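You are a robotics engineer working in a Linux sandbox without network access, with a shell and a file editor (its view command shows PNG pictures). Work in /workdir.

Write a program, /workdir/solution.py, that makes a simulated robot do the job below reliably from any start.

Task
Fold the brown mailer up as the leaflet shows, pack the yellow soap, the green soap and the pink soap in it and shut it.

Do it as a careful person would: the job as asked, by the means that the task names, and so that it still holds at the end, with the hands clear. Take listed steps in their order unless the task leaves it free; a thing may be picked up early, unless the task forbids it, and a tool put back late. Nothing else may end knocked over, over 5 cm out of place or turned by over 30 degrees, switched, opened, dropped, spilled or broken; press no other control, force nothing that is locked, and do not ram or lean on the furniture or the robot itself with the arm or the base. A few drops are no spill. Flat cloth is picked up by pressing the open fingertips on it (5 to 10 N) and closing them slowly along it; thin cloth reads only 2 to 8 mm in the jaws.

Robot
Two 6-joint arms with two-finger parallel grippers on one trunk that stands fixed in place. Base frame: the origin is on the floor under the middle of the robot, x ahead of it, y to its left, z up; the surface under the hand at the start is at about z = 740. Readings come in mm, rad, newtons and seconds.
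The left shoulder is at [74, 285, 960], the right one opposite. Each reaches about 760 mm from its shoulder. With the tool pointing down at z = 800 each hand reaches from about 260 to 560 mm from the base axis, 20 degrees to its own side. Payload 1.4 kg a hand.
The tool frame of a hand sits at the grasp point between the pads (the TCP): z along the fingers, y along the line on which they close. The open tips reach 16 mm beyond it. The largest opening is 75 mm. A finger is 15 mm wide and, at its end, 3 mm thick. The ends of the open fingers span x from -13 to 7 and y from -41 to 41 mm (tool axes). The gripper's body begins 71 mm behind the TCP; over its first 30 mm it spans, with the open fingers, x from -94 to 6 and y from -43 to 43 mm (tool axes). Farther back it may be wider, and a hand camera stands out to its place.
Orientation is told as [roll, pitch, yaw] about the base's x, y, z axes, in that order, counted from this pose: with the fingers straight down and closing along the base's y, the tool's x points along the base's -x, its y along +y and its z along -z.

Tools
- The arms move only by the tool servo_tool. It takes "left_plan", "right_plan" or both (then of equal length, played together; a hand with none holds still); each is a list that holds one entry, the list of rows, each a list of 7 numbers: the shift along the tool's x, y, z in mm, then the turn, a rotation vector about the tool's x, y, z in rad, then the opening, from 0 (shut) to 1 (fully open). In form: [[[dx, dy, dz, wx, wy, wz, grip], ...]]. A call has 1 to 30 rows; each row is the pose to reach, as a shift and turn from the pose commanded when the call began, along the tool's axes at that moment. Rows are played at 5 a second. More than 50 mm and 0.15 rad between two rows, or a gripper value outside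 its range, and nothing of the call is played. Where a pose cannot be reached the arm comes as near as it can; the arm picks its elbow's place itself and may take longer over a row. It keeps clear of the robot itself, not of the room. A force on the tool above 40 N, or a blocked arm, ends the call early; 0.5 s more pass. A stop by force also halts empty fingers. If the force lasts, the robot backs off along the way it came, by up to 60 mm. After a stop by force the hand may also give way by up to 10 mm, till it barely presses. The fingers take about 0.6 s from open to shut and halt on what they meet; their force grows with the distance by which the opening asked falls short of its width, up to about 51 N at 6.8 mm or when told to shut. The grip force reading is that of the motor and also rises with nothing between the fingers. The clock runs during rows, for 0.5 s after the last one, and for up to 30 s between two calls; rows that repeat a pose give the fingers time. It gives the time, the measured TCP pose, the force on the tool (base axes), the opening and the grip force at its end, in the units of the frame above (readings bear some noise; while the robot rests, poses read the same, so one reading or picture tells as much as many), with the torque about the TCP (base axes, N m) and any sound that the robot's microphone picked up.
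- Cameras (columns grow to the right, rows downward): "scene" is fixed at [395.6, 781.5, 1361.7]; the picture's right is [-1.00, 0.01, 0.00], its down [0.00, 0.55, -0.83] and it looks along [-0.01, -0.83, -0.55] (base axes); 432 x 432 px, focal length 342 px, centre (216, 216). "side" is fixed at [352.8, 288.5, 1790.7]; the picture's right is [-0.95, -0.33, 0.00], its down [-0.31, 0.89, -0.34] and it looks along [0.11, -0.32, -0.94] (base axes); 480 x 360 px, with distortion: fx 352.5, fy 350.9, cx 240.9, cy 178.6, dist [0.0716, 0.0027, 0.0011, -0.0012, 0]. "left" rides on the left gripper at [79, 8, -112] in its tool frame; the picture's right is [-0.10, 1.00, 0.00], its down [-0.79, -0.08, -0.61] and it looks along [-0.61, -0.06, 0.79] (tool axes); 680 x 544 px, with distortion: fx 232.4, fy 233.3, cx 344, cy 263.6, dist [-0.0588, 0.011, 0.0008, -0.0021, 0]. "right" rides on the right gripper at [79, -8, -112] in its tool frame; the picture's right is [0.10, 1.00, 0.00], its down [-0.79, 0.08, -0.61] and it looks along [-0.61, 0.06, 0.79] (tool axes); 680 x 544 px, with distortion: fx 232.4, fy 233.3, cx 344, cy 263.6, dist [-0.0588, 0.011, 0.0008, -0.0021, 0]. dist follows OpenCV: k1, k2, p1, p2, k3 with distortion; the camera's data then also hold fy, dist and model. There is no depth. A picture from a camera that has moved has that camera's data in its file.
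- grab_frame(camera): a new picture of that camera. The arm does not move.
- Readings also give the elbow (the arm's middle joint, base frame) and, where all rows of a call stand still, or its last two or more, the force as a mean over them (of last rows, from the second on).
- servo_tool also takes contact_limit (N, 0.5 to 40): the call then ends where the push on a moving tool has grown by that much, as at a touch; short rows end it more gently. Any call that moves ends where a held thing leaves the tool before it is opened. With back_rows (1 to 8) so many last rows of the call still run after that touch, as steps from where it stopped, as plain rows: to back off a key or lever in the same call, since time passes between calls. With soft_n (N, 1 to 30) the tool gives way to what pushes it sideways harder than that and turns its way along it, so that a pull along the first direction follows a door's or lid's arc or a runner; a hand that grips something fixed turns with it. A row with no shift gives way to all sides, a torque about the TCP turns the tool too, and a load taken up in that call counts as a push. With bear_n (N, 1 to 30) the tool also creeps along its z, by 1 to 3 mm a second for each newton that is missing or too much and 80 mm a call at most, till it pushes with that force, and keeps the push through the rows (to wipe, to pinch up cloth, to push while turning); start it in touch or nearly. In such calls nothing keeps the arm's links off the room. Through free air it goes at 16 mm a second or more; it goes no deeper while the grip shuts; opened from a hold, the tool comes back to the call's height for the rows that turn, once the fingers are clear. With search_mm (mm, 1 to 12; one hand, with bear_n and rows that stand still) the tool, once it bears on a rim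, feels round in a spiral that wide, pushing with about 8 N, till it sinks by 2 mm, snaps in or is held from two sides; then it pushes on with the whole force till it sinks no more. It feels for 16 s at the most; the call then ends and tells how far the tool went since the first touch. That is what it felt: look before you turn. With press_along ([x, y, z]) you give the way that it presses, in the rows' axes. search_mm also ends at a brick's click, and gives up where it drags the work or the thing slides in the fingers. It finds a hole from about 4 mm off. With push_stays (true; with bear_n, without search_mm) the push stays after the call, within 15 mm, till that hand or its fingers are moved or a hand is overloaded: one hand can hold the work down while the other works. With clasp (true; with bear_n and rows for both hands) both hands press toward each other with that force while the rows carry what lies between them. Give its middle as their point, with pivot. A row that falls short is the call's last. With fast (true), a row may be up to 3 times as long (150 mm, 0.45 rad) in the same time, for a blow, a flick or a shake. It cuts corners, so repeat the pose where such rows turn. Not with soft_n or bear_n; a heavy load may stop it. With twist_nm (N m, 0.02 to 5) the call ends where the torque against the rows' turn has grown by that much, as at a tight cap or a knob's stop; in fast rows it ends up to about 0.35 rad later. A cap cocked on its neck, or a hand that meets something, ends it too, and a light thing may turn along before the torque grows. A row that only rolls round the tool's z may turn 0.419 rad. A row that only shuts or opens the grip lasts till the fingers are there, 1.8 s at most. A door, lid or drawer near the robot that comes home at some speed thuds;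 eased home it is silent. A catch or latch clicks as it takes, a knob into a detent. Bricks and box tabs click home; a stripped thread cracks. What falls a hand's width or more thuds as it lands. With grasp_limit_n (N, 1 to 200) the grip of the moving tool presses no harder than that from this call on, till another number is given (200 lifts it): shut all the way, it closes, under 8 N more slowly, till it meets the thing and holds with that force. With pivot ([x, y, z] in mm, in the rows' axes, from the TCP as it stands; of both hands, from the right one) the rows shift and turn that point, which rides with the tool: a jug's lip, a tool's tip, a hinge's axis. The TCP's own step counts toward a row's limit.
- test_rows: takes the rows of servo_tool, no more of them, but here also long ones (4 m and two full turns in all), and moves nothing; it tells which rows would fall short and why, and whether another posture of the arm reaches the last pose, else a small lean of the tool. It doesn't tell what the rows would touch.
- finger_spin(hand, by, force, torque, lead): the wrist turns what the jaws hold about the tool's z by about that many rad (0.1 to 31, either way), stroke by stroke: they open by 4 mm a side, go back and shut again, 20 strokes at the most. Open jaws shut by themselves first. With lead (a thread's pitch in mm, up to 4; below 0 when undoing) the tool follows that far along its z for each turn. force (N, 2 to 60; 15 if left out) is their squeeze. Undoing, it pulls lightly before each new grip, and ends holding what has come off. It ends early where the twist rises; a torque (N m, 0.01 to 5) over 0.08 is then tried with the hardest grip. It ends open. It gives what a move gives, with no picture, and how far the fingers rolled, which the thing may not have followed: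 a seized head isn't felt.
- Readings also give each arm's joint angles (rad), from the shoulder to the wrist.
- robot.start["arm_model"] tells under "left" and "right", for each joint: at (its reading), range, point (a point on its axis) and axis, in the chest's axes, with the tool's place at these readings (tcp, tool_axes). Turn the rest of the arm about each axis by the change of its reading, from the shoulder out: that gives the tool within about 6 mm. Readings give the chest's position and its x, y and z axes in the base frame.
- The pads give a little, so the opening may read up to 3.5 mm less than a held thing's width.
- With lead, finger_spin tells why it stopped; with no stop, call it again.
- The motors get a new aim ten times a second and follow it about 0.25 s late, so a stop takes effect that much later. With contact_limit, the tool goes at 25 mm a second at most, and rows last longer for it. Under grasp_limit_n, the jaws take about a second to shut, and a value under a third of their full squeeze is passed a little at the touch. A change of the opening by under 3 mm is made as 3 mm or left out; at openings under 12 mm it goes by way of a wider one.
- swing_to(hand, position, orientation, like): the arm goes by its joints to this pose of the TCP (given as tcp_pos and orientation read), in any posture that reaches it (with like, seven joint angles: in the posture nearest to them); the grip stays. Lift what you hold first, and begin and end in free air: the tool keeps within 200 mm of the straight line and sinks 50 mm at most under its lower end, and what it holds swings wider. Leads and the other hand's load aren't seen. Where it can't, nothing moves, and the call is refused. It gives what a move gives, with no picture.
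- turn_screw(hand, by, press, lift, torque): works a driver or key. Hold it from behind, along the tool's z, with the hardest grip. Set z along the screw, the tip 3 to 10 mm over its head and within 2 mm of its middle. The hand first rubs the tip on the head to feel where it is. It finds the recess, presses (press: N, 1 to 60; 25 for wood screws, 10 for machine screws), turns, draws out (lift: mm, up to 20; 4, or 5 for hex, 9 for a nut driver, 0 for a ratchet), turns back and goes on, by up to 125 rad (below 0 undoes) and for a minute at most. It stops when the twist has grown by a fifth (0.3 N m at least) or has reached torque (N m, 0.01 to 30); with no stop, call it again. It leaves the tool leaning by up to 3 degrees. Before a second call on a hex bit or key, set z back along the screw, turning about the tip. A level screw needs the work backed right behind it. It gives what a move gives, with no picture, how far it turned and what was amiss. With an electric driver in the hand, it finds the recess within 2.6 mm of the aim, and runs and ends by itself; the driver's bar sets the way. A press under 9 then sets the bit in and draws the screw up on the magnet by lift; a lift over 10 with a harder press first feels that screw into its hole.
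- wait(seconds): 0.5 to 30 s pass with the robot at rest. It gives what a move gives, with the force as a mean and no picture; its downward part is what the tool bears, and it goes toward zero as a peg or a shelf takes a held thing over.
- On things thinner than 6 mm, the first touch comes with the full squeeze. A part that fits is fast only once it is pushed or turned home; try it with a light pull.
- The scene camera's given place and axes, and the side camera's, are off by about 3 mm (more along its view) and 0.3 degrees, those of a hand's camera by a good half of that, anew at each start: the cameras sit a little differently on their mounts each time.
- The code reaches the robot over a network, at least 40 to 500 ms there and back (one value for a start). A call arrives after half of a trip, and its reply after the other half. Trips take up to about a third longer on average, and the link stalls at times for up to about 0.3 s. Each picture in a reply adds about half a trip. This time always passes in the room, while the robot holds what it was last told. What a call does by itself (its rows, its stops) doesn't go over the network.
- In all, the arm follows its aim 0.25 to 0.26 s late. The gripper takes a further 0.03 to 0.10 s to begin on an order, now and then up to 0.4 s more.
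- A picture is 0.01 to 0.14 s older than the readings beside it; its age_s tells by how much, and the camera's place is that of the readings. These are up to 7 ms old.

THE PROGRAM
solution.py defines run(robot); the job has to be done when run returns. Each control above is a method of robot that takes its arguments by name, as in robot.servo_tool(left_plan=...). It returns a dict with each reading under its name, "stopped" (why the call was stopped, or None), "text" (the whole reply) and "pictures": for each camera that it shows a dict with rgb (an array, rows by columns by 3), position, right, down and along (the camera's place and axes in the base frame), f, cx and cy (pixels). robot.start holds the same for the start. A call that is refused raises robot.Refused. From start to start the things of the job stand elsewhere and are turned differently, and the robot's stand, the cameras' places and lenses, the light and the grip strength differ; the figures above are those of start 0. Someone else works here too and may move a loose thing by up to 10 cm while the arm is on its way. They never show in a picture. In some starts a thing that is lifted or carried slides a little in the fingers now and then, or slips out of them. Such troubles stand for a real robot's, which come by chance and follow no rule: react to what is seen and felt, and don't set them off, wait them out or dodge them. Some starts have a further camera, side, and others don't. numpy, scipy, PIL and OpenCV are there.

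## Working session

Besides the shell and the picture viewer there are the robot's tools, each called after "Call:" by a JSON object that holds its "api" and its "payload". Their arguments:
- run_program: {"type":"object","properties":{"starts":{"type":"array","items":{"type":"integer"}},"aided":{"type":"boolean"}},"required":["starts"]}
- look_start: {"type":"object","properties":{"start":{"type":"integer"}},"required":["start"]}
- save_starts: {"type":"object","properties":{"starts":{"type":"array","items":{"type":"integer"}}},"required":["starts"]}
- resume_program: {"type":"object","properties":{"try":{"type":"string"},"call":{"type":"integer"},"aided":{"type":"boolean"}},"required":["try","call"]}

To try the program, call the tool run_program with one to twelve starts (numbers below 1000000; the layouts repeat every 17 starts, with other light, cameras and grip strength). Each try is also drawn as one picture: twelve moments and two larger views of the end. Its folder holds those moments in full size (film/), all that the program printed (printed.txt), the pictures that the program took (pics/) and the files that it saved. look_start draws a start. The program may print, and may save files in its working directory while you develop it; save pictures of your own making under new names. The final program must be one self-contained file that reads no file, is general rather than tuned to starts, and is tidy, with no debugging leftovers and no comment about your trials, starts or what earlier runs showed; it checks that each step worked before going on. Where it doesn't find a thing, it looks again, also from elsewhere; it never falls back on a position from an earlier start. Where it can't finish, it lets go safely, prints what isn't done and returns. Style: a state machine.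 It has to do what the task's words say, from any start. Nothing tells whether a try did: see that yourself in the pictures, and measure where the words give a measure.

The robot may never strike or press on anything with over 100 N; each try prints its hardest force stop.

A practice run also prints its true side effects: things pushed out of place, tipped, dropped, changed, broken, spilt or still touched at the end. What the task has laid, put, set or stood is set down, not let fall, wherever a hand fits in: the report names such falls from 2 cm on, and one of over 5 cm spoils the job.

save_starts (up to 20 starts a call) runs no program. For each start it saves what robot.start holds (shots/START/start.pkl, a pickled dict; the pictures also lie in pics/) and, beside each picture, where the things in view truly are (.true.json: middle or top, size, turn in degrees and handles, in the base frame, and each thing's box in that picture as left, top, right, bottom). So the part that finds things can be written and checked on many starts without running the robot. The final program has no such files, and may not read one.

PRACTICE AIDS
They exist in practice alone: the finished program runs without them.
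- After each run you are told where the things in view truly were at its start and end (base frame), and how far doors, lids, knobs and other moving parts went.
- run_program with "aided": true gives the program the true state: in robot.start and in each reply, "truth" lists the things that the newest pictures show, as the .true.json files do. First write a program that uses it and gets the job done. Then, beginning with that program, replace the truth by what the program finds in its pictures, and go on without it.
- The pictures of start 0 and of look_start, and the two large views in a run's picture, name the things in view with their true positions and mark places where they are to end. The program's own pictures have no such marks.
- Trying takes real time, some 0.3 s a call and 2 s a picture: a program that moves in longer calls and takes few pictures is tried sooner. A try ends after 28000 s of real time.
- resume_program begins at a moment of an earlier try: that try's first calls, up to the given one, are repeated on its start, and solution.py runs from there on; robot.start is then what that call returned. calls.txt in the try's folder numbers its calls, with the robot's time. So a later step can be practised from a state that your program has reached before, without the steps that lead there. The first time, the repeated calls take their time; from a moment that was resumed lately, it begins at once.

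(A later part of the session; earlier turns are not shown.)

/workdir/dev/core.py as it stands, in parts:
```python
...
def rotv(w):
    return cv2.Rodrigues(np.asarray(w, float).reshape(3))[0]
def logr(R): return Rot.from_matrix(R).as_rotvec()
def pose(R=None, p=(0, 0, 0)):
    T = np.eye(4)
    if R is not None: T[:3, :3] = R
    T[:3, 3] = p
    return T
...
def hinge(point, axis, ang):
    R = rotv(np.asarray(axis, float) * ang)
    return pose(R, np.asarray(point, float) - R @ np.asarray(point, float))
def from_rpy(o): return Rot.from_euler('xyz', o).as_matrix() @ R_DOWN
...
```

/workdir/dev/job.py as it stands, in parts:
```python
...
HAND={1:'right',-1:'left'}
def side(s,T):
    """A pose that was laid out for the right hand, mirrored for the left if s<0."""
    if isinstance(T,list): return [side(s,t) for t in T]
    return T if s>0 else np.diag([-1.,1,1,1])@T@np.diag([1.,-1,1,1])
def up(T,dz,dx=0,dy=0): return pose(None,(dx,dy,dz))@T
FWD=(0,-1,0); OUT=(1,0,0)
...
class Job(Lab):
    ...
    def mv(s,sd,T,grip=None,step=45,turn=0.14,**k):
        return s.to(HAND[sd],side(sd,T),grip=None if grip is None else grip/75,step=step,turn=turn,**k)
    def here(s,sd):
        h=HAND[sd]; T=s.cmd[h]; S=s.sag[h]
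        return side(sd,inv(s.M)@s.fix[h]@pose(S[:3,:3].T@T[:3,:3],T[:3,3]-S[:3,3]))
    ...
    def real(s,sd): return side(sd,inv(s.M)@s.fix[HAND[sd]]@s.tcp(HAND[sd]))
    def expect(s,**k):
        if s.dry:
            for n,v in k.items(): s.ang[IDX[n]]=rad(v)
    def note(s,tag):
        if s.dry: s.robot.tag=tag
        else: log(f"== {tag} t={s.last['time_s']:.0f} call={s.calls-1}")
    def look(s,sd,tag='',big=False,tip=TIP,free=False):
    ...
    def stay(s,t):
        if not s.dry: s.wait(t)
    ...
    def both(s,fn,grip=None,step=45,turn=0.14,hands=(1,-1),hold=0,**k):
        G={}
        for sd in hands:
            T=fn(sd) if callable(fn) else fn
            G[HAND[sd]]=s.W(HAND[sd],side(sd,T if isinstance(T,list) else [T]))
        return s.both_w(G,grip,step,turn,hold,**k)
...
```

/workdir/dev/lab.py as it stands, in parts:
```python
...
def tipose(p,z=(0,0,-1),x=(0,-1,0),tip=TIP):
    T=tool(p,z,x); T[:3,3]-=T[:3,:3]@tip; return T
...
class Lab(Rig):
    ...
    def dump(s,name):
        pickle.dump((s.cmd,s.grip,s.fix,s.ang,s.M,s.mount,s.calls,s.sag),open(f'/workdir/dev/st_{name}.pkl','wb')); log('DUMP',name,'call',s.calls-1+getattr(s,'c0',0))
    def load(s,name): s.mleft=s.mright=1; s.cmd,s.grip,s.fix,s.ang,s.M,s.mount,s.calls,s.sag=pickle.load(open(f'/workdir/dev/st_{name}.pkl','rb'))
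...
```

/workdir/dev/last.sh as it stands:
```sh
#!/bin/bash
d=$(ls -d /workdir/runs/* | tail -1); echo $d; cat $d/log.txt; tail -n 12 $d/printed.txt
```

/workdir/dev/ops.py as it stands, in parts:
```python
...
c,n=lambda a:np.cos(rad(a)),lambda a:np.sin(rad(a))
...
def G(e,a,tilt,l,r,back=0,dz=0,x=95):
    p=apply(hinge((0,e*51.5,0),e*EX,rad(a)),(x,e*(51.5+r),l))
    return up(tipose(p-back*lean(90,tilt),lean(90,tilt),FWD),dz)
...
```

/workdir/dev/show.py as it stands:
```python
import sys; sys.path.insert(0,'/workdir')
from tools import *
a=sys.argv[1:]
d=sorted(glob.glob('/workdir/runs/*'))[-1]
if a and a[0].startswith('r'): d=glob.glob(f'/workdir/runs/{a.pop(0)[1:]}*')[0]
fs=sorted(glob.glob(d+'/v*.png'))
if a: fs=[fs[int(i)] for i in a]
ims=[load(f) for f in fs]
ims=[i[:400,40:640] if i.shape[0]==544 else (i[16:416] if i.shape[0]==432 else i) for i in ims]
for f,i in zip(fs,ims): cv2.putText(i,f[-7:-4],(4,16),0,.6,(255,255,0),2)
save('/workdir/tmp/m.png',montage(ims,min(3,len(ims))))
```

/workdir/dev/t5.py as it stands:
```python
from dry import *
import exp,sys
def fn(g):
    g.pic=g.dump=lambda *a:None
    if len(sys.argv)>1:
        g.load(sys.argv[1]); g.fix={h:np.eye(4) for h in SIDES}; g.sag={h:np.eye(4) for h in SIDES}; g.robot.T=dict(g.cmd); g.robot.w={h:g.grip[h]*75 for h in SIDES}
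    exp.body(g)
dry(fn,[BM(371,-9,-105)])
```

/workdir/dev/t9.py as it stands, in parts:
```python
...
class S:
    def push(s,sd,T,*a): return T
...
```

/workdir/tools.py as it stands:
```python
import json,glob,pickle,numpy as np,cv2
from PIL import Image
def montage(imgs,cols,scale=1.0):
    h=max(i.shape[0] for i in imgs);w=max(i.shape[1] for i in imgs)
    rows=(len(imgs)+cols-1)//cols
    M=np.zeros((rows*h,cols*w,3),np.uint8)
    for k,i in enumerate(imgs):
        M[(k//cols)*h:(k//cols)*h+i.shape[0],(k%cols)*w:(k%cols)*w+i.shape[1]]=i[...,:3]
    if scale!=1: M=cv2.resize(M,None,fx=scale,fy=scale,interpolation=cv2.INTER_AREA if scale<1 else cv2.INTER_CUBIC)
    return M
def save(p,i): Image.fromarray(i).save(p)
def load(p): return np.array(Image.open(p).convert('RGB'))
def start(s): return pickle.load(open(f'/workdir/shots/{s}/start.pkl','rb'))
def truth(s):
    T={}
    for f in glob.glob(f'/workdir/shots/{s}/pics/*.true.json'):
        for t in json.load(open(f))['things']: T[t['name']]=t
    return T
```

```bash
cd /workdir; dev/last.sh | cut -c1-190
```

```text
/workdir/runs/054_start0
v00 near r [ 34.4 -42.1  19.4] F [0.4 0.6 2. ] w75 hit0.75 d 1.1 sag [ 2.   2.1 -3.3] box(380,7,742,-97) front=8 back=44 bearL=89 fearR=1 bearR=90
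  w 64.3
v01 turned r [ 34.7 -49.   -0.1] F [-2.7 -0.  18.4] w58 hit0.61 d 3.5 box(382,6,741,-99) front=47 back=44 bearL=89 fearR=1 bearR=90
v02 off r [ 38.6 -49.7  52.8] F [-3.1  1.9  0.3] w75 hit0.79 d 4.1 sag [5.7 3.2 1. ] box(384,5,741,-99) front=23 bearL=89 fearR=1 bearR=90
v03 near l [30.8 22.7 19. ] F [ 0.4 -0.2  1.9] w0 hit0.68 d 9.3 sag [ 3.9 -2.6 -2.1] box(384,5,741,-99) front=23 back=44 lid=-1 bearL=89 fearR=1 bearR=90
v04 pinned l [32.1 21.1  2.2] F [-0.4 -2.1 17. ] w0 hit0.71 d 3.1 box(384,5,741,-99) front=23 back=44 lid=-1 bearL=89 fearR=1 bearR=90
v05 near r [  26.1 -119.7   20.7] F [0.  0.6 1.9] w30 hit0.64 d 2.1 sag [ 2.7  4.  -2. ] box(384,5,741,-99) front=23 back=44 lid=-1 bearL=89 fearR=1 bearR=90
v06 44 r [ 28.1 -93.8  20.8] F [-1.7 -6.1 -0.9] w30 hit0.57 d 3.3 box(384,5,741,-99) front=39 back=44 lid=-1 bearL=89 fearR=1 bearR=90
v07 68 r [ 45.8 -73.3  36.6] F [-1.6 -3.1 -5.2] w30 hit0.61 d 2.1 box(396,-1,741,-92) front=63 back=44 lid=-1 bearL=89 fearR=1 bearR=90
v08 115 r [ 45.5 -38.4  45.6] F [ 3.1 -5.7  2.5] w30 hit0.58 d 3.2 box(404,-4,741,-88) front=108 back=44 lid=-1 bearL=89 fearR=1 bearR=90
v09 over r [ 45.7 -11.5  29.1] F [ 3.  -7.7 19. ] w30 hit0.63 d 2.7 box(404,-4,741,-88) front=145 back=44 lid=-1 fearL=-20 bearL=89 fearR=-20 bearR=90
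v10 off r [ 45.8 -59.2  84.6] F [-0.4  0.3 -2.3] w30 hit0.62 d 6.5 sag [-8.7 -3.6 -0.8] box(404,-4,741,-88) front=87 back=44 lid=-1 fearL=-16 bearL=89 fearR=-16 bearR=90
DUMP d call 133
```

```bash
cd /workdir/dev; cat >> ops.py <<'E'
def wallgrip(s,sd,a,X=76,u=15,f=10):
    P=lambda a,back=0: tipose(vec(X,-51.5-(36+back)*c(a),(36+back)*n(a))+back*vec(n(u),0,0),c(u)*vec(0,c(a),-n(a))-n(u)*EX,OUT)
    s.mv(sd,[P(90,75),P(a,42)],grip=40); s.look(sd,'above',True,free=True)
    s.mv(sd,P(a),step=15); s.mv(sd,P(a),grip=0); s.mv(sd,s.push(sd,P(91),vec(0,0,-f))); s.expect(front=91); s.look(sd,'held')
def letgo(s,sd,w=30,d=50):
    T=s.real(sd); s.mv(sd,T,grip=w); s.mv(sd,T@pose(None,(0,0,-d)))
def pushear(s,sd,over=156):
    name='fear'+('R' if sd>0 else 'L'); s.note(name)
    def P(a,f=0,z=38,l=33):
        d,m=vec(c(a),n(a),0),vec(-n(a),c(a),0)
        corner=vec(-5.5,np.interp(a,[60,110],[14,-5.3]),0)
        return s.push(sd,tipose(vec(95,-51.5,z)+l*d-1.5*m-corner,x=FWD),m*f)
    s.mv(sd,[P(-40,z=95),P(-40,z=72)],grip=0); s.look(sd,'above',True,free=True)
    s.mv(sd,[P(-40)]+[P(a,np.interp(a,[-20,150],[0,5])) for a in np.arange(-20,91,15)],step=14); s.expect(**{name:85}); s.look(sd,'85')
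    s.mv(sd,[P(a,np.interp(a,[-20,150],[0,5])) for a in np.linspace(100,over,5)],step=14); s.expect(**{name:over}); s.look(sd,'over'); s.stay(5)
    s.mv(sd,[P(125,2),P(95),P(75),P(75,z=85)],step=20); s.expect(**{name:91}); s.look(sd,'off',free=True)
E
cat > exp.py <<'E'
from ops import *
def body(s):
    s.mv(1,[tipose([150,-80,100],x=(1,-1,0))])
    T=s.real(-1); s.mv(-1,[up(T,15),up(T,90,10)])
    wallgrip(s,-1,87); pushear(s,1)
    s.mv(1,tipose([110,-55,110],x=(1,-1,0))); wallgrip(s,1,90); letgo(s,-1); s.mv(-1,tipose([130,-70,110],x=(1,-1,0)))
    pushear(s,-1); letgo(s,1)
    s.pic('scene'); s.dump('f')
def run(robot):
    s=Job(robot); s.load('d'); body(s)
E
python3 t5.py d
```

```text
5  l front:-1
6  l front:-4 fearL:3
13 fearR r other:[6]
14 fearR r other:[6] front:-1
15 fearR r other:[7] front:-4 fearR:2
16 fearR l other:[7]
23 fearL r fearR:2
time 39.8 calls 24
```

```bash
cd /workdir/dev; cat > exp.py <<'E'
from ops import *
def body(s):
    s.mv(1,[tipose([150,-80,100],x=(1,-1,0))])
    T=s.real(-1); s.mv(-1,[up(T,15),up(T,90,10)])
    wallgrip(s,-1,87); pushear(s,1)
    letgo(s,-1); s.mv(-1,tipose([140,-70,110],x=(1,-1,0))); s.mv(1,tipose([110,-55,110],x=(1,-1,0))); wallgrip(s,1,88); 
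    pushear(s,-1); letgo(s,1)
    s.pic('scene'); s.dump('f')
def run(robot):
    s=Job(robot); s.load('d'); body(s)
E
python3 t5.py d
```

```text
5  l front:-1
6  l front:-4 fearL:3
17 fearR r front:-1
18 fearR r front:-4 fearR:2
23 fearL r fearR:2
time 39.8 calls 24
```

Call:
{"api": "resume_program", "payload": {"try": "runs/054_start0", "call": 133, "aided": true}}

```text
start 0: the program ran to its end; ended at 227 s after 39 calls; force stops 0; side effects: none; picture: runs/055_start0/film.png
truly, at the start (base frame, mm): brown mailer middle [371.0, -9.0, 741.0], turned -105.0 degrees; yellow soap middle [337.0, 270.0, 748.0], turned -115.0 degrees; brown mailer inside top [375.0, -10.0, 743.0], turned -105.0 degrees; green soap middle [333.0, -352.0, 748.0], turned -125.0 degrees; pink soap middle [510.0, -338.0, 748.0], turned -106.0 degrees; brown mailer right inner wall middle [320.0, -201.0, 741.0], turned to -0.0 degrees (shut 90.0, open 0.0); brown mailer right wall top middle [329.0, -168.0, 741.0], turned to -0.0 degrees (shut 90.0, open 0.0); brown mailer right outer wall middle [338.0, -134.0, 741.0], turned to -0.0 degrees (shut 90.0, open 0.0); brown mailer right back ear middle [420.0, -143.0, 741.0], turned to 0.0 degrees (shut 90.0, open 0.0); brown mailer front wall middle [291.0, 12.0, 741.0], turned to 0.0 degrees (shut 90.0, open 0.0); brown mailer right front ear middle [262.0, -102.0, 741.0], turned to -0.0 degrees (shut 90.0, open 0.0); brown mailer left front ear middle [322.0, 126.0, 741.0], turned to -0.0 degrees (shut 90.0, open 0.0); brown mailer right lid wing middle [502.0, -157.0, 741.0], turned to 0.0 degrees (shut 90.0, open 0.0); brown mailer left outer wall middle [404.0, 117.0, 741.0], turned to -0.0 degrees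 (shut 90.0, open 0.0); brown mailer back wall middle [452.0, -30.0, 741.0], turned to -0.0 degrees (shut 90.0, open 0.0); brown mailer left wall top middle [413.0, 151.0, 741.0], turned to -0.0 degrees (shut 90.0, open 0.0)
truly, at the end (base frame, mm): brown mailer middle [422.0, 1.0, 742.0], turned -87.0 degrees; yellow soap middle [336.0, 271.0, 748.0], turned -115.0 degrees; brown mailer inside top [426.0, 1.0, 743.0], turned -87.0 degrees; green soap middle [333.0, -352.0, 748.0], turned -125.0 degrees; pink soap middle [510.0, -338.0, 748.0], turned -106.0 degrees; brown mailer right front ear middle [397.0, -93.0, 773.0], turned to 96.3 degrees (shut 90.0, open 0.0); brown mailer left front ear middle [386.0, 92.0, 773.0], turned to 95.6 degrees (shut 90.0, open 0.0); brown mailer front wall middle [369.0, -2.0, 773.0], turned to 87.1 degrees (shut 90.0, open 0.0); brown mailer left outer wall middle [415.0, 131.0, 742.0], turned to 0.2 degrees (shut 90.0, open 0.0); brown mailer left back ear middle [475.0, 99.0, 779.0], turned to 88.9 degrees (shut 90.0, open 0.0); brown mailer right outer wall middle [429.0, -129.0, 742.0], turned to 0.2 degrees (shut 90.0, open 0.0); brown mailer right back ear middle [486.0, -91.0, 779.0], turned to 89.5 degrees (shut 90.0, open 0.0); brown mailer left wall top middle [413.0, 165.0, 742.0], turned to 0.0 degrees (shut 90.0, open 0.0); brown mailer right wall top middle [431.0, -164.0, 742.0], turned to 0.0 degrees (shut 90.0, open 0.0); brown mailer left inner wall middle [411.0, 199.0, 742.0], turned to -0.0 degrees (shut 90.0, open 0.0); brown mailer right inner wall middle [433.0, -198.0, 742.0], turned to 0.0 degrees (shut 90.0, open 0.0)
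truly, parts that move: brown mailer right inner wall turns from 90 (shut) to 0 (open) degrees: -0 at the start, -0 to -0 on the way, 0 at the end; brown mailer right wall top turns from 90 (shut) to 0 (open) degrees: -0 at the start, -0 to -0 on the way, 0 at the end; brown mailer right outer wall turns from 90 (shut) to 0 (open) degrees: -0 at the start, -0 to 0.3 on the way, 0.2 at the end; brown mailer right back ear turns from 90 (shut) to 0 (open) degrees: 0 at the start, 0 to 89.5 on the way, 89.5 at the end; brown mailer front wall turns from 90 (shut) to 0 (open) degrees: 0 at the start, 0 to 149.1 on the way, 87.1 at the end; brown mailer right front ear turns from 90 (shut) to 0 (open) degrees: -0 at the start, -36.3 to 165.4 on the way, 96.3 at the end; brown mailer left front ear turns from 90 (shut) to 0 (open) degrees: -0 at the start, -36.3 to 162.8 on the way, 95.6 at the end; brown mailer right lid wing turns from 90 (shut) to 0 (open) degrees: 0 at the start, 0 to 0 on the way, 0 at the end
```

```bash
cd /workdir; dev/last.sh | cut -c1-190
```

```text
/workdir/runs/055_start0
v00 above l [ 80.8 -60.3  76.4] F [-0.7 -0.3  0.9] w40 hit0.66 d 7.2 sag [ 9.2 -3.4 -1.6] box(404,-4,741,-88) front=87 fearL=-16 bearL=89 fearR=-16 bearR=90
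v01 held l [ 71.9 -51.6  35.2] F [ 0.4 -3.1  7.9] w2 hit0.65 d 3.8 box(415,-2,742,-88) front=89 back=43 fearL=-16 bearL=89 fearR=-16
== fearR t=180 call=141
v02 above r [125.3 -92.8  72.1] F [-0.7  0.9  1.6] w0 hit0.65 d 8.2 sag [ 2.6  1.1 -2.8] box(415,-2,742,-88) front=89 back=43 fearL=-16 bearL=89 fearR=-16
v03 85 r [102.7 -26.5  38.1] F [ 4.  -5.2  0.8] w0 hit0.72 d 1.7 box(416,-1,742,-87) front=89 fearL=-16 bearL=89 fearR=87 bearR=90
v04 over r [ 66.4 -37.9  34.9] F [-0.8  5.4 -2.4] w0 hit0.72 d 0.8 box(416,-1,742,-88) front=89 back=43 fearL=-16 bearL=89 fearR=165 bearR=90
v05 off r [106.3 -23.9  77.7] F [-1.1  0.5 -0.9] w0 hit0.74 d 1.9 sag [-2.3 -1.9  3.9] box(416,-1,741,-88) front=89 fearL=-16 bearL=89 fearR=96 bearR=90
v06 above r [ 98.3 -60.6  85.6] F [-0.5 -0.8  0.8] w40 hit0.66 d 5.4 sag [ 6.4  5.7 -2.2] box(416,-1,742,-88) front=87 fearL=-16 bearL=89 fearR=96 bearR=90
v07 held r [ 70.3 -51.8  34.5] F [-1.5 -3.2  7. ] w2 hit0.67 d 4.9 box(422,1,742,-87) front=90 back=42 fearL=-16 fearR=96 bearR=90
== fearL t=208 call=160
v08 above l [122.7 -86.   73.9] F [-0.2 -0.7  1.4] w0 hit0.77 d 3.6 sag [ 3.9 -1.5 -3.2] box(422,1,742,-87) front=90 back=42 fearL=-16 fearR=96 bearR=90
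v09 85 l [105.3 -20.1  35.6] F [-4.1 -4.4  1.7] w0 hit0.71 d 7.6 box(423,1,742,-87) front=90 back=42 fearL=84 bearL=89 fearR=96 bearR=90
v10 over l [ 64.5 -34.6  32.2] F [ 1.6  5.2 -1.5] w0 hit0.77 d 3.6 box(422,1,742,-87) front=90 back=42 fearL=163 bearL=89 fearR=96 bearR=90
v11 off l [102.7 -27.7  79.4] F [ 0.3  0.1 -2.8] w0 hit0.75 d 5.0 sag [-0.8  2.9  3.9] box(422,1,741,-87) front=90 fearL=96 bearL=89 fearR=96 bearR=90
DUMP f call 172
```

```bash
cd /workdir/dev; cat >> ops.py <<'E'
def holdback(s,sd,a0):
    s.note('holdback'); g=lambda a,**k: G(1,a,a-45,17,36,**k)
    s.mv(sd,[g(a0,back=70),g(a0,back=40)],grip=34); s.look(sd,'above',True,free=True)
    s.mv(sd,g(a0),step=15); s.mv(sd,g(a0),grip=0); s.look(sd,'gripped')
    s.mv(sd,[g(a,dz=-1) for a in np.linspace(a0+5,94,8)],turn=.1); s.expect(back=91); s.look(sd,'held')
def rod(p,t,v=28,Y=-8,w=0):
    """Tip of the inner finger at p=(X,z); tips lean inward by t and backward by v."""
    Rm=rotv(EY*rad(t))@rotv(EX*rad(v))
    return tipose([p[0],Y,p[1]],Rm@-EZ,Rm@-EY,vec(1.5,w/2,17))
def chain(h1,h2,h3,l):
    a,b,d=h1,h1+h2,h1+h2+h3
    return vec(98.3+63*c(a)+6.8*c(b)+l*c(d)+2.5*n(d),63*n(a)+6.8*n(b)+l*n(d)-2.5*c(d))
def roll(s,sd):
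    k='R' if sd>0 else 'L'; s.note('roll'+k); ex=lambda *h: s.expect(**dict(zip(('outer'+k,'top'+k,'inner'+k),h)))
    s.mv(sd,[rod((250,90),40,10),rod((250,45),40,10)],grip=0); s.look(sd,'beside',True,free=True)
    hold=s.here(-sd); s.mv(-sd,hinge((98.3,0,-1.5),EY,rad(9))@hold,turn=.08); s.pic(HAND[sd],'scene')
    s.mv(sd,[rod((245,22),40,10),rod((205,18),40,10)],step=20); ex(14,5,5)
    s.mv(-sd,s.push(-sd,hold,vec(0,0,-8)),turn=.08); s.look(-sd,'down'); s.look(sd,'under')
    s.mv(sd,[rod(chain(h,h*.27,h*.23,40),t,v) for h,t,v in ((20,40,15),(32,35,22),(45,25,28),(60,15,28))],step=15); ex(60,16,14); s.look(sd,'60')
    s.mv(sd,[rod(chain(*h,42),t) for *h,t in ((75,21,18,8),(88,28,24,0),(90,38,34,0),(90,50,45,0))],step=15); ex(90,50,45); s.look(sd,'flat')
    s.rows({HAND[sd]:[(s.W(HAND[sd],side(sd,rod((50,63),0,w=w))),w/75) for w in np.linspace(8,58,8)]}); s.look(sd,'open')
    rows=[((50,52),58),((50,40),56),((53,28),52),((60,20),44),((70,15),33),((80,13),22)]
    s.rows({HAND[sd]:[(s.W(HAND[sd],side(sd,rod(p,0,w=w))),w/75) for p,w in rows for _ in (0,1)]}); ex(90,80,85); s.look(sd,'down')
    s.mv(sd,rod((90,12),0,w=10),grip=0,hold=3); ex(90,90,90); s.look(sd,'squeezed'); s.pic('scene')
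E
cat > exp.py <<'E'
from ops import *
def body(s):
    s.mv(1,tipose([190,-60,120],x=(1,-1,0)))
    holdback(s,-1,42); s.dump('g'); roll(s,1); s.dump('h')
def run(robot):
    s=Job(robot); s.load('f'); body(s)
E
python3 t5.py f
```

```text
2 holdback l marg:[-57] plate:[-999] other:[-999]
3 holdback l marg:[5] lid:1 wingL:2
4 holdback l lid:1 bearL:2 wingL:1
5 holdback l bearL:1
7 rollR l bearL:1
9 rollR l fearL:-5 bearL:1
10 rollR r innerR:2
11 rollR r innerR:0
13 rollR r outerR:2 topR:3 innerR:-9
14 rollR r fearR:-6 bearR:4 outerR:-5 topR:-5 innerR:-8
time 28.4 calls 14
```

```bash
cd /workdir/dev; sed -i "s/s.mv(sd,\[g(a0,back=70),g(a0,back=40)\],grip=34)/s.mv(sd,[G(1,a0,15,17,36,back=60),G(1,a0,6,17,36,back=36)],grip=34)/; s/g=lambda a,\*\*k: G(1,a,a-45,17,36,\*\*k)/g=lambda a,**k: G(1,a,a-42,17,36,**k)/" ops.py; python3 t5.py f
```

```text
4 holdback l bearL:2
5 holdback l bearL:0
7 rollR l bearL:1
9 rollR l fearL:-7 bearL:0
10 rollR r innerR:2
11 rollR r innerR:0
13 rollR r outerR:2 topR:3 innerR:-9
14 rollR r fearR:-6 bearR:4 outerR:-5 topR:-5 innerR:-8
time 28.4 calls 14
```

Call:
{"api": "resume_program", "payload": {"try": "runs/055_start0", "call": 172, "aided": true}}

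```text
start 0: the program ran to its end; ended at 260 s after 28 calls; force stops 0; side effects: order box right front ear is still touched; order box right back ear is still touched; order box left back ear is still touched; picture: runs/056_start0/film.png
truly, at the start (base frame, mm): brown mailer middle [371.0, -9.0, 741.0], turned -105.0 degrees; yellow soap middle [337.0, 270.0, 748.0], turned -115.0 degrees; brown mailer inside top [375.0, -10.0, 743.0], turned -105.0 degrees; green soap middle [333.0, -352.0, 748.0], turned -125.0 degrees; pink soap middle [510.0, -338.0, 748.0], turned -106.0 degrees; brown mailer right inner wall middle [320.0, -201.0, 741.0], turned to -0.0 degrees (shut 90.0, open 0.0); brown mailer right wall top middle [329.0, -168.0, 741.0], turned to -0.0 degrees (shut 90.0, open 0.0); brown mailer right outer wall middle [338.0, -134.0, 741.0], turned to -0.0 degrees (shut 90.0, open 0.0); brown mailer right back ear middle [420.0, -143.0, 741.0], turned to 0.0 degrees (shut 90.0, open 0.0); brown mailer front wall middle [291.0, 12.0, 741.0], turned to 0.0 degrees (shut 90.0, open 0.0); brown mailer right front ear middle [262.0, -102.0, 741.0], turned to -0.0 degrees (shut 90.0, open 0.0); brown mailer left front ear middle [322.0, 126.0, 741.0], turned to -0.0 degrees (shut 90.0, open 0.0); brown mailer right lid wing middle [502.0, -157.0, 741.0], turned to 0.0 degrees (shut 90.0, open 0.0); brown mailer left outer wall middle [404.0, 117.0, 741.0], turned to -0.0 degrees (shut 90.0, open 0.0); brown mailer back wall middle [452.0, -30.0, 741.0], turned to -0.0 degrees (shut 90.0, open 0.0); brown mailer left wall top middle [413.0, 151.0, 741.0], turned to -0.0 degrees (shut 90.0, open 0.0)
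truly, at the end (base frame, mm): brown mailer middle [401.0, 5.0, 742.0], turned -88.0 degrees; yellow soap middle [336.0, 271.0, 748.0], turned -115.0 degrees; green soap middle [333.0, -352.0, 748.0], turned -125.0 degrees; pink soap middle [510.0, -338.0, 748.0], turned -106.0 degrees; brown mailer left back ear middle [428.0, 99.0, 772.0], turned to 94.2 degrees (shut 90.0, open 0.0); brown mailer right front ear middle [373.0, -90.0, 773.0], turned to 91.6 degrees (shut 90.0, open 0.0); brown mailer right back ear middle [433.0, -88.0, 771.0], turned to 91.5 degrees (shut 90.0, open 0.0); brown mailer right outer wall middle [405.0, -125.0, 742.0], turned to 0.6 degrees (shut 90.0, open 0.0); brown mailer left front ear middle [368.0, 97.0, 773.0], turned to 95.5 degrees (shut 90.0, open 0.0); brown mailer left outer wall middle [398.0, 135.0, 742.0], turned to 0.7 degrees (shut 90.0, open 0.0); brown mailer left lid wing middle [451.0, 116.0, 855.0], turned to 0.0 degrees (shut 90.0, open 0.0); brown mailer right wall top middle [406.0, -160.0, 742.0], turned to -0.2 degrees (shut 90.0, open 0.0); brown mailer left wall top middle [397.0, 170.0, 743.0], turned to 0.0 degrees (shut 90.0, open 0.0); brown mailer back wall middle [453.0, 6.0, 773.0], turned to 90.1 degrees (shut 90.0, open 0.0); brown mailer front wall middle [348.0, 3.0, 773.0], turned to 86.6 degrees (shut 90.0, open 0.0); brown mailer right lid wing middle [457.0, -104.0, 854.0], turned to 0.0 degrees (shut 90.0, open 0.0)
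truly, parts that move: brown mailer right inner wall turns from 90 (shut) to 0 (open) degrees: -0 at the start, -0.3 to -0 on the way, -0.3 at the end; brown mailer right wall top turns from 90 (shut) to 0 (open) degrees: -0 at the start, -0.4 to -0 on the way, -0.2 at the end; brown mailer right outer wall turns from 90 (shut) to 0 (open) degrees: -0 at the start, -2 to 0.6 on the way, 0.6 at the end; brown mailer right back ear turns from 90 (shut) to 0 (open) degrees: 0 at the start, 0 to 91.6 on the way, 91.5 at the end; brown mailer front wall turns from 90 (shut) to 0 (open) degrees: 0 at the start, 0 to 90.1 on the way, 86.6 at the end; brown mailer right front ear turns from 90 (shut) to 0 (open) degrees: -0 at the start, -16.5 to 165.4 on the way, 91.6 at the end; brown mailer left front ear turns from 90 (shut) to 0 (open) degrees: -0 at the start, -16.5 to 162.8 on the way, 95.5 at the end; brown mailer right lid wing turns from 90 (shut) to 0 (open) degrees: 0 at the start, 0 to 0 on the way, 0 at the end
```

```bash
cd /workdir; dev/last.sh | cut -c1-220; python3 dev/show.py 5 7 8 9 11 13
```

```text
/workdir/runs/056_start0
== holdback t=229 call=173
v00 above l [102.   69.2  77.4] F [-2.7 -4.1 -1.2] w34 hit0.80 d 5.3 sag [-5.8  0.9 -0.7] box(422,1,742,-87) back=43 lid=-1 fearL=96 bearL=89 fearR=96
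v01 gripped l [95.8 64.3 35.5] F [0.7 1.2 1.6] w2 hit0.74 d 3.4 box(422,1,742,-87) back=43 lid=-1 fearL=96 bearL=89 fearR=96
v02 held l [93.1 32.  32.8] F [-1.  -0.5  3. ] w2 hit0.48 d 2.0 box(405,0,742,-93) front=87 back=93 lid=-1 fearL=96 bearL=96
DUMP g call 180
== rollR t=237 call=180
v03 beside r [243.1  -3.3  35.8] F [-0.1  0.1  0.8] w0 hit0.57 d 8.8 sag [ 5.4  1.3 -1.3] box(405,0,742,-93) front=87 back=93 lid=-1 fearL=96 bearL=96
v06 down l [93.2 33.4 33.6] F [-2.4 -1.9  2.9] w2 hit0.44 d 1.6 box(402,5,742,-89) back=90 lid=-1 fearL=96 bearL=94 outerL=1 bearR=90 outerR=1
v07 under r [201.1   8.2  26.3] F [ 1.6  3.  -2.5] w0 hit0.59 d 1.5 box(402,5,742,-88) back=90 lid=-1 fearL=96 bearL=94 outerL=1 bearR=90 outerR=1
v08 60 r [131.7  -3.2 101.3] F [ 0.4  0.9 -2.5] w0 hit0.62 d 5.8 box(401,5,742,-88) back=90 fearL=96 bearL=94 outerL=1 fearR=96 bearR=90 outerR=1
v09 flat r [49.1 -3.  68.7] F [1.  0.4 1.6] w0 hit0.64 d 4.0 box(401,5,742,-88) front=87 back=90 lid=-1 fearL=96 bearL=94 outerL=1 fearR=96 bearR=90 outerR=1
v10 open r [79.1 -5.2 57.4] F [-2.6  3.1 -1.6] w58 hit0.62 d 2.2 box(401,5,742,-88) front=87 back=90 lid=-1 fearL=96 bearL=94 outerL=1 fearR=96 bearR=90 outerR=1
v11 down r [89.6 -0.2 11.8] F [-0.7 -0.4  2.1] w22 hit0.83 d 1.8 box(401,5,742,-88) front=87 back=90 fearL=96 bearL=94 outerL=1 fearR=96 bearR=90 outerR=1
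v12 squeezed r [93.2 -0.5 11.5] F [-2.4 -0.4  6.8] w2 hit0.81 d 0.3 box(401,5,742,-88) front=87 back=90 fearL=96 bearL=94 outerL=1 fearR=92 bearR=92 outerR=1
DUMP h call 200
```

View /workdir/tmp/m.png

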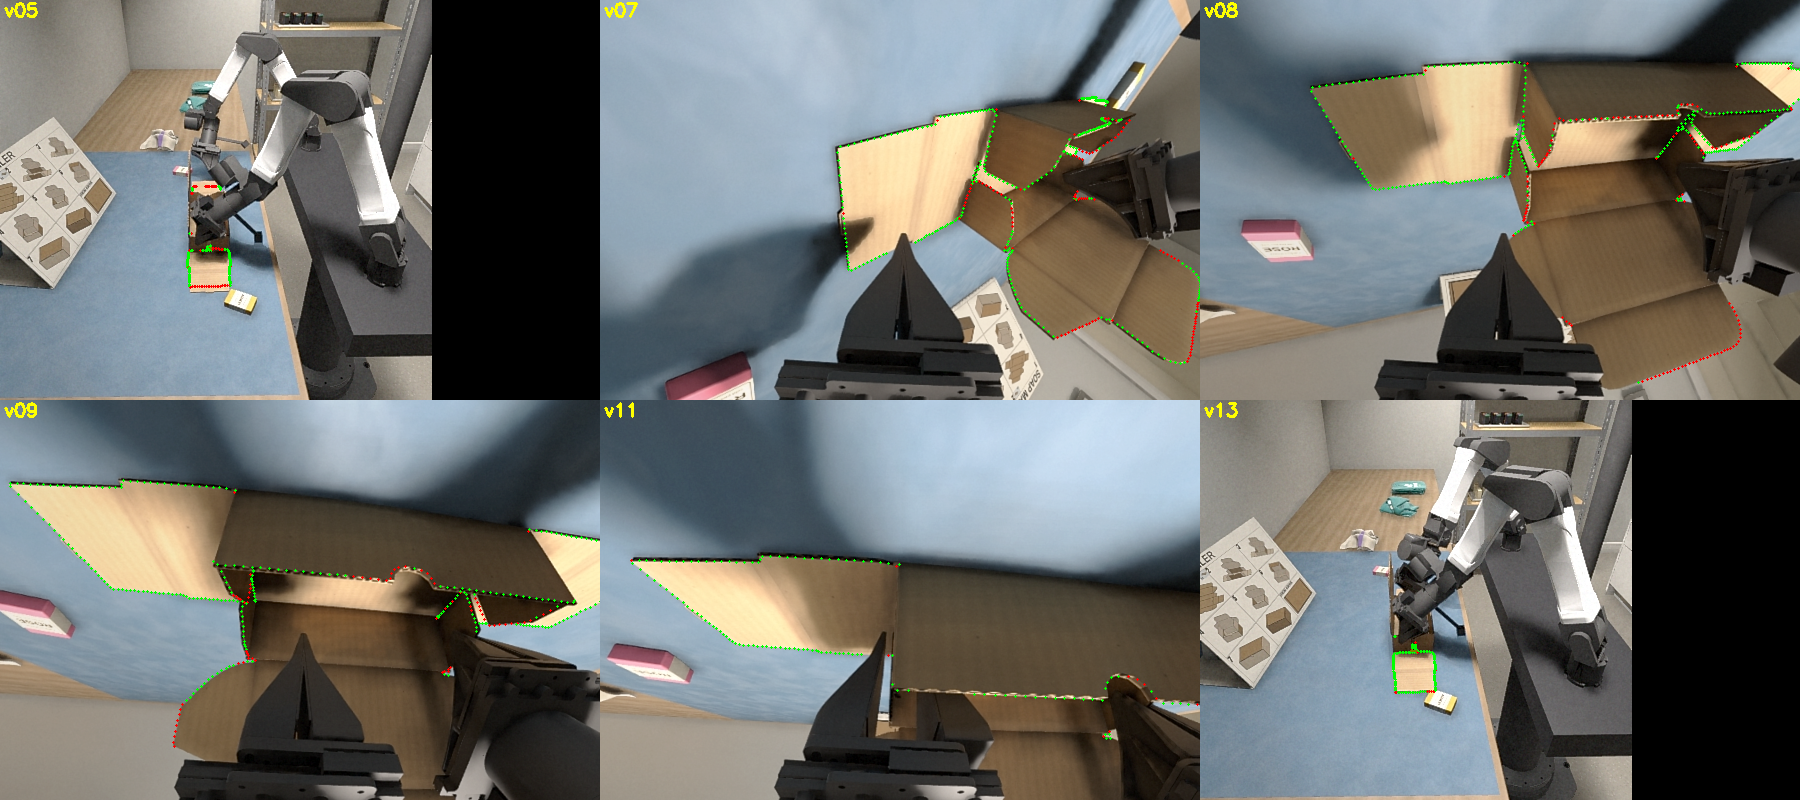

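```bash
cd /workdir; python3 dev/show.py 3 4 2; cd dev; python3 - <<'E'
from lab import *
import glob,json
r=pickle.load(open('../runs/056_start0/rec.pkl','rb'))
for x in r[3:9]:
    print(x['moved'],[ (x['cmd'][h][:3,3].round(1),np.round(x[h+'_tcp_pos'],1),deg(logr(x['cmd'][h][:3,:3]@from_rpy(x[h+'_orientation']).T)).round(1)) for h in x['moved']])
for f in sorted(glob.glob('../runs/056_start0/pics/*.true.json'))[4:6]:
    print(f,[(t['name'],t.get('centre'),t.get('tilt')) for t in json.load(open(f))['things'] if 'inner' in t['name'] or t['name']=='brown mailer'])
E
ls ../runs/056_start0/pics | head -20
```

```text
['left'] [(array([481.8,  97.6, 794.2]), array([482.1,  98.1, 794.2]), array([-0.3,  0.2, -0.2]))]
['left'] [(array([429.2,  93.2, 786.2]), array([429.8,  87.4, 787.1]), array([ 2.4, -0.6, -0.5]))]
['right'] [(array([ 391.7, -252.2,  790.1]), array([ 386.3, -253.5,  791.4]), array([ 0.9, -1.5, -0.5]))]
['left'] [(array([429.2, 100.6, 785.7]), array([432.1, 102.3, 787.5]), array([-0.7,  0.7, -0.7]))]
['right'] [(array([ 416.2, -207.5,  782.5]), array([ 412.4, -206.7,  781.7]), array([-0.6, -0.5, -0.9]))]
['left'] [(array([417.4, 102.4, 785. ]), array([422.9,  93.7, 789.1]), array([2.7, 1.3, 0.7]))]
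212_scene.json
212_scene.png
215_left.json
215_left.png
218_left.json
218_left.png
220_left.json
220_left.png
223_right.json
223_right.png
225_right.json
225_right.png
226_scene.json
226_scene.png
229_left.json
229_left.png
230_right.json
230_right.png
232_right.json
232_right.png
```

View /workdir/tmp/m.png

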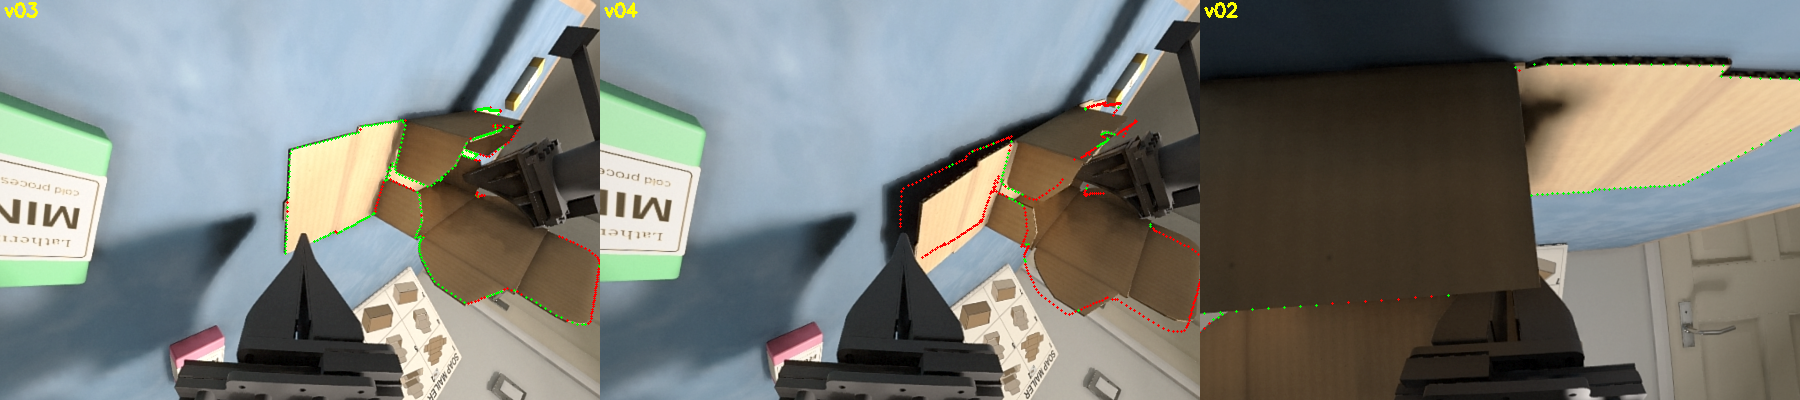

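```bash
cd /workdir/dev; python3 - <<'E'
s=open('ops.py').read()
s=s.replace("hold=s.here(-sd); s.mv(-sd,hinge((98.3,0,-1.5),EY,rad(9))@hold,turn=.08); s.pic(HAND[sd],'scene')","hold=s.here(-sd); M=s.M; s.mv(-sd,hinge((98.3,0,-1.5),EY,rad(14))@hold,turn=.08); s.pic(HAND[sd]); s.M=M")
s=s.replace("s.mv(-sd,s.push(-sd,hold,vec(0,0,-8)),turn=.08)","s.pic(HAND[sd]); s.M=M; s.mv(-sd,s.push(-sd,hold,vec(0,0,-8)),turn=.08)")
open('ops.py','w').write(s)
E
cat > exp.py <<'E'
from ops import *
def body(s):
    roll(s,1); s.dump('h')
def run(robot):
    s=Job(robot); s.load('g'); body(s)
E
```

```text
(no output)
```

Call:
{"api": "resume_program", "payload": {"try": "runs/056_start0", "call": 180, "aided": true}}

```text
start 0: the program ran to its end; ended at 259 s after 20 calls; force stops 2, the hardest at 66 N; side effects: order box left back ear is still touched; order box right inner is still touched; picture: runs/057_start0/film.png
truly, at the start (base frame, mm): brown mailer middle [371.0, -9.0, 741.0], turned -105.0 degrees; yellow soap middle [337.0, 270.0, 748.0], turned -115.0 degrees; brown mailer inside top [375.0, -10.0, 743.0], turned -105.0 degrees; green soap middle [333.0, -352.0, 748.0], turned -125.0 degrees; pink soap middle [510.0, -338.0, 748.0], turned -106.0 degrees; brown mailer right inner wall middle [320.0, -201.0, 741.0], turned to -0.0 degrees (shut 90.0, open 0.0); brown mailer right wall top middle [329.0, -168.0, 741.0], turned to -0.0 degrees (shut 90.0, open 0.0); brown mailer right outer wall middle [338.0, -134.0, 741.0], turned to -0.0 degrees (shut 90.0, open 0.0); brown mailer right back ear middle [420.0, -143.0, 741.0], turned to 0.0 degrees (shut 90.0, open 0.0); brown mailer front wall middle [291.0, 12.0, 741.0],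 turned to 0.0 degrees (shut 90.0, open 0.0); brown mailer right front ear middle [262.0, -102.0, 741.0], turned to -0.0 degrees (shut 90.0, open 0.0); brown mailer left front ear middle [322.0, 126.0, 741.0], turned to -0.0 degrees (shut 90.0, open 0.0); brown mailer right lid wing middle [502.0, -157.0, 741.0], turned to 0.0 degrees (shut 90.0, open 0.0); brown mailer left outer wall middle [404.0, 117.0, 741.0], turned to -0.0 degrees (shut 90.0, open 0.0); brown mailer back wall middle [452.0, -30.0, 741.0], turned to -0.0 degrees (shut 90.0, open 0.0); brown mailer left wall top middle [413.0, 151.0, 741.0], turned to -0.0 degrees (shut 90.0, open 0.0)
truly, at the end (base frame, mm): brown mailer middle [401.0, 6.0, 742.0], turned -95.0 degrees; yellow soap middle [336.0, 271.0, 748.0], turned -115.0 degrees; brown mailer inside top [405.0, 6.0, 743.0], turned -95.0 degrees; pink soap middle [510.0, -338.0, 748.0], turned -106.0 degrees; brown mailer left back ear middle [437.0, 94.0, 771.0], turned to 99.4 degrees (shut 90.0, open 0.0); brown mailer right inner wall middle [391.0, -101.0, 802.0], turned to 99.7 degrees (shut 90.0, open 0.0); brown mailer left front ear middle [379.0, 101.0, 773.0], turned to 95.3 degrees (shut 90.0, open 0.0); brown mailer right front ear middle [361.0, -85.0, 773.0], turned to 90.4 degrees (shut 90.0, open 0.0); brown mailer left outer wall middle [413.0, 135.0, 742.0], turned to 0.4 degrees (shut 90.0, open 0.0); brown mailer right wall top middle [388.0, -130.0, 796.0], turned to 19.8 degrees (shut 90.0, open 0.0); brown mailer right back ear middle [420.0, -91.0, 771.0], turned to 89.4 degrees (shut 90.0, open 0.0); brown mailer right outer wall middle [390.0, -111.0, 767.0], turned to 53.6 degrees (shut 90.0, open 0.0); brown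 mailer right lid wing middle [440.0, -108.0, 854.0], turned to -1.5 degrees (shut 90.0, open 0.0); brown mailer left lid wing middle [460.0, 111.0, 854.0], turned to 0.0 degrees (shut 90.0, open 0.0); brown mailer left wall top middle [416.0, 170.0, 742.0], turned to 0.0 degrees (shut 90.0, open 0.0); brown mailer back wall middle [451.0, 1.0, 773.0], turned to 91.7 degrees (shut 90.0, open 0.0)
truly, parts that move: brown mailer right inner wall turns from 90 (shut) to 0 (open) degrees: -0 at the start, -0 to 99.7 on the way, 99.7 at the end; brown mailer right wall top turns from 90 (shut) to 0 (open) degrees: -0 at the start, -0 to 24.4 on the way, 19.8 at the end; brown mailer right outer wall turns from 90 (shut) to 0 (open) degrees: -0 at the start, -0 to 77 on the way, 53.6 at the end; brown mailer right back ear turns from 90 (shut) to 0 (open) degrees: 0 at the start, 0 to 89.5 on the way, 89.4 at the end; brown mailer front wall turns from 90 (shut) to 0 (open) degrees: 0 at the start, 0 to 87.1 on the way, 86.7 at the end; brown mailer right front ear turns from 90 (shut) to 0 (open) degrees: -0 at the start, -0 to 96.3 on the way, 90.4 at the end; brown mailer left front ear turns from 90 (shut) to 0 (open) degrees: -0 at the start, -0 to 95.6 on the way, 95.3 at the end; brown mailer right lid wing turns from 90 (shut) to 0 (open) degrees: 0 at the start, -1.5 to 0.1 on the way, -1.5 at the end
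```

```bash
cd /workdir; dev/last.sh | cut -c1-220; python3 dev/show.py 2 5 6 7 8 9
```

```text
/workdir/runs/057_start0
== rollR t=237 call=180
v00 beside r [243.1  -0.6  36. ] F [ 0.8 -0.2  0.7] w0 hit0.57 d 8.0 sag [ 2.4  1.6 -0.7] box(405,0,742,-93) front=87 back=93 lid=-1 fearL=96 bearL=96
v03 down l [93.7 32.  32.9] F [-5.4 -1.2  5.6] w2 hit0.46 d 2.1 box(412,2,742,-89) back=93 lid=-1 fearL=95 bearL=93 outerL=1 outerR=13 topR=9 innerR=9
v04 under r [203.8 -26.8  13. ] F [ 1.9  1.9 -1.3] w0 hit0.46 d 2.4 box(412,2,742,-89) back=93 lid=-1 fearL=95 bearL=93 outerL=1 outerR=13 topR=9 innerR=9
v05 60 r [146.2  -2.5  92. ] F [ 3.2 -0.6 -4. ] w0 hit0.49 d 5.2 box(408,3,742,-91) back=93 fearL=95 bearL=95 outerL=1 fearR=96 outerR=60 topR=10 innerR=9
v06 flat r [68.9  4.4 69.8] F [ 0.4 -0.5  3.5] w0 hit0.54 d 5.4 box(401,12,741,-96) fearL=95 bearL=101 fearR=96 bearR=90 outerR=77 topR=24 innerR=79
v07 open r [63.6 -2.9 65.9] F [-4.   2.   3.4] w58 hit0.53 d 4.4 box(400,6,741,-96) fearL=95 bearL=99 fearR=84 bearR=90 wingR=-2 outerR=53 topR=22 innerR=97
   > stopped in row 5 (right hand): the force on the tool passed its limit at 49 N (the readings are from after the stop); the commanded pose is now the measured one
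v08 down r [64.1 -3.9 66.2] F [ 0.7 -5.7 15.5] w57 hit0.53 d 2.0 box(400,6,742,-95) fearL=95 bearL=99 fearR=84 bearR=90 wingR=-2 outerR=53 topR=21 innerR=99
   > stopped in row 2 (right hand): the force on the tool passed its limit at 66 N (the readings are from after the stop); the commanded pose is now the measured one
v09 squeezed r [79.1 -3.9 65.3] F [ 2.6 -4.3 10.8] w24 hit0.51 d 0.5 box(401,6,742,-95) fearL=95 bearL=99 fearR=90 bearR=89 wingR=-2 outerR=54 topR=20 innerR=100
DUMP h call 200
```

View /workdir/tmp/m.png

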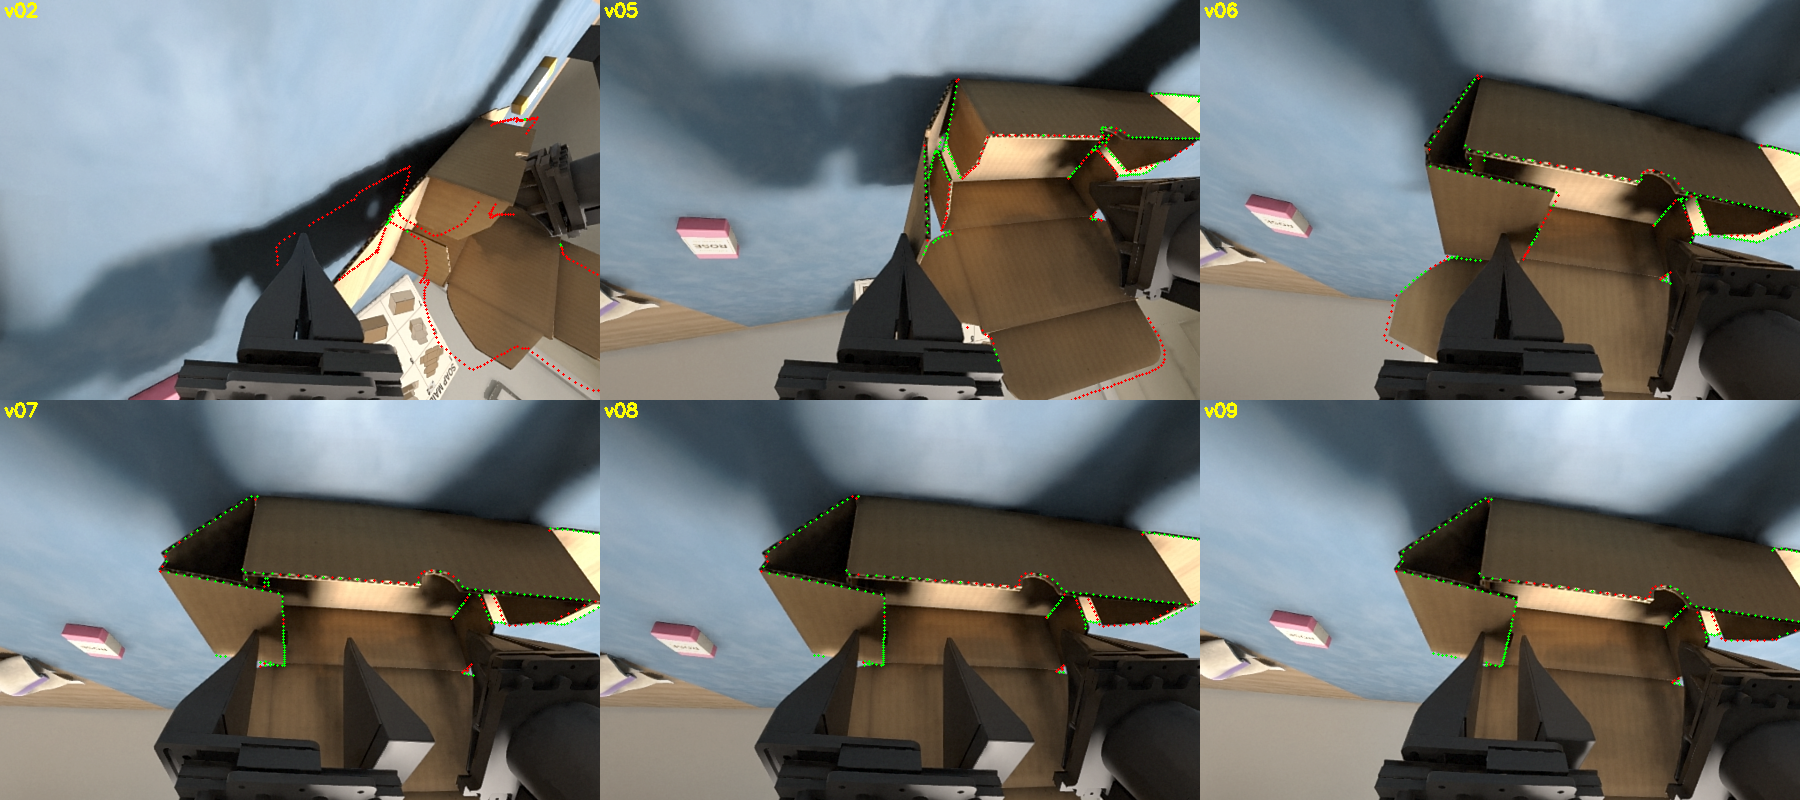

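```bash
cd /workdir/dev; python3 - <<'E'
s=open('ops.py').read()
i=s.index("    s.mv(sd,[rod(chain(h,h*.27")
s=s[:i]+'''    go=lambda rows,**k: s.both([rod(p,t,v,w=w) for p,t,v,w in rows],grip=[r[3] for r in rows],hands=(sd,),step=14,**k)
    go([(chain(h,h*.2,h*.2,40),t,v,w) for h,t,v,w in ((20,40,15,0),(32,35,22,0),(45,30,28,30),(60,25,28,60))]); ex(60,10,10); s.look(sd,'60',free=True)
    go([(chain(*h,42),25,28,66) for h in ((73,14,16),(82,18,30))]); ex(80,18,30); s.look(sd,'80',free=True)
    go([(chain(*h,40),t,28,w) for *h,t,w in ((88,22,45,27,64),(90,25,62,27,60))]); ex(85,25,70); s.look(sd,'flat',free=True)
    go([((56,53),16,28,52),((58,40),8,28,46)],contact_limit=18); ex(90,35,95); s.look(sd,'half')
    go([((62,26),3,28,40),((70,18),0,28,32)],contact_limit=18); ex(90,50,105); s.look(sd,'down')
    go([((80,14),0,28,22),((87,13),0,28,14)],contact_limit=18); ex(90,70,105); s.look(sd,'nearly')
    s.mv(sd,rod((90,13),0,w=10),grip=0,hold=3); ex(90,90,90); s.look(sd,'squeezed'); s.pic('scene')
'''
open('ops.py','w').write(s)
E
python3 t5.py g
```

```text
2 rollR l lid:4 bearL:-1
4 rollR l fearL:-4 bearL:-1 wingL:4
5 rollR r innerR:2
7 rollR r tuck:3 innerR:-9
8 rollR r lid:3 tuck:3 wingR:3 outerR:2 topR:3 innerR:-5
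9 rollR r lid:3 wingR:3 outerR:2 topR:3 innerR:-4
10 rollR r lid:4 fearR:1 wingR:4 outerR:1 topR:2 innerR:-6
11 rollR r lid:4 fearR:-6 wingR:4 outerR:-5 topR:-5 innerR:-6
time 17.9 calls 11
```

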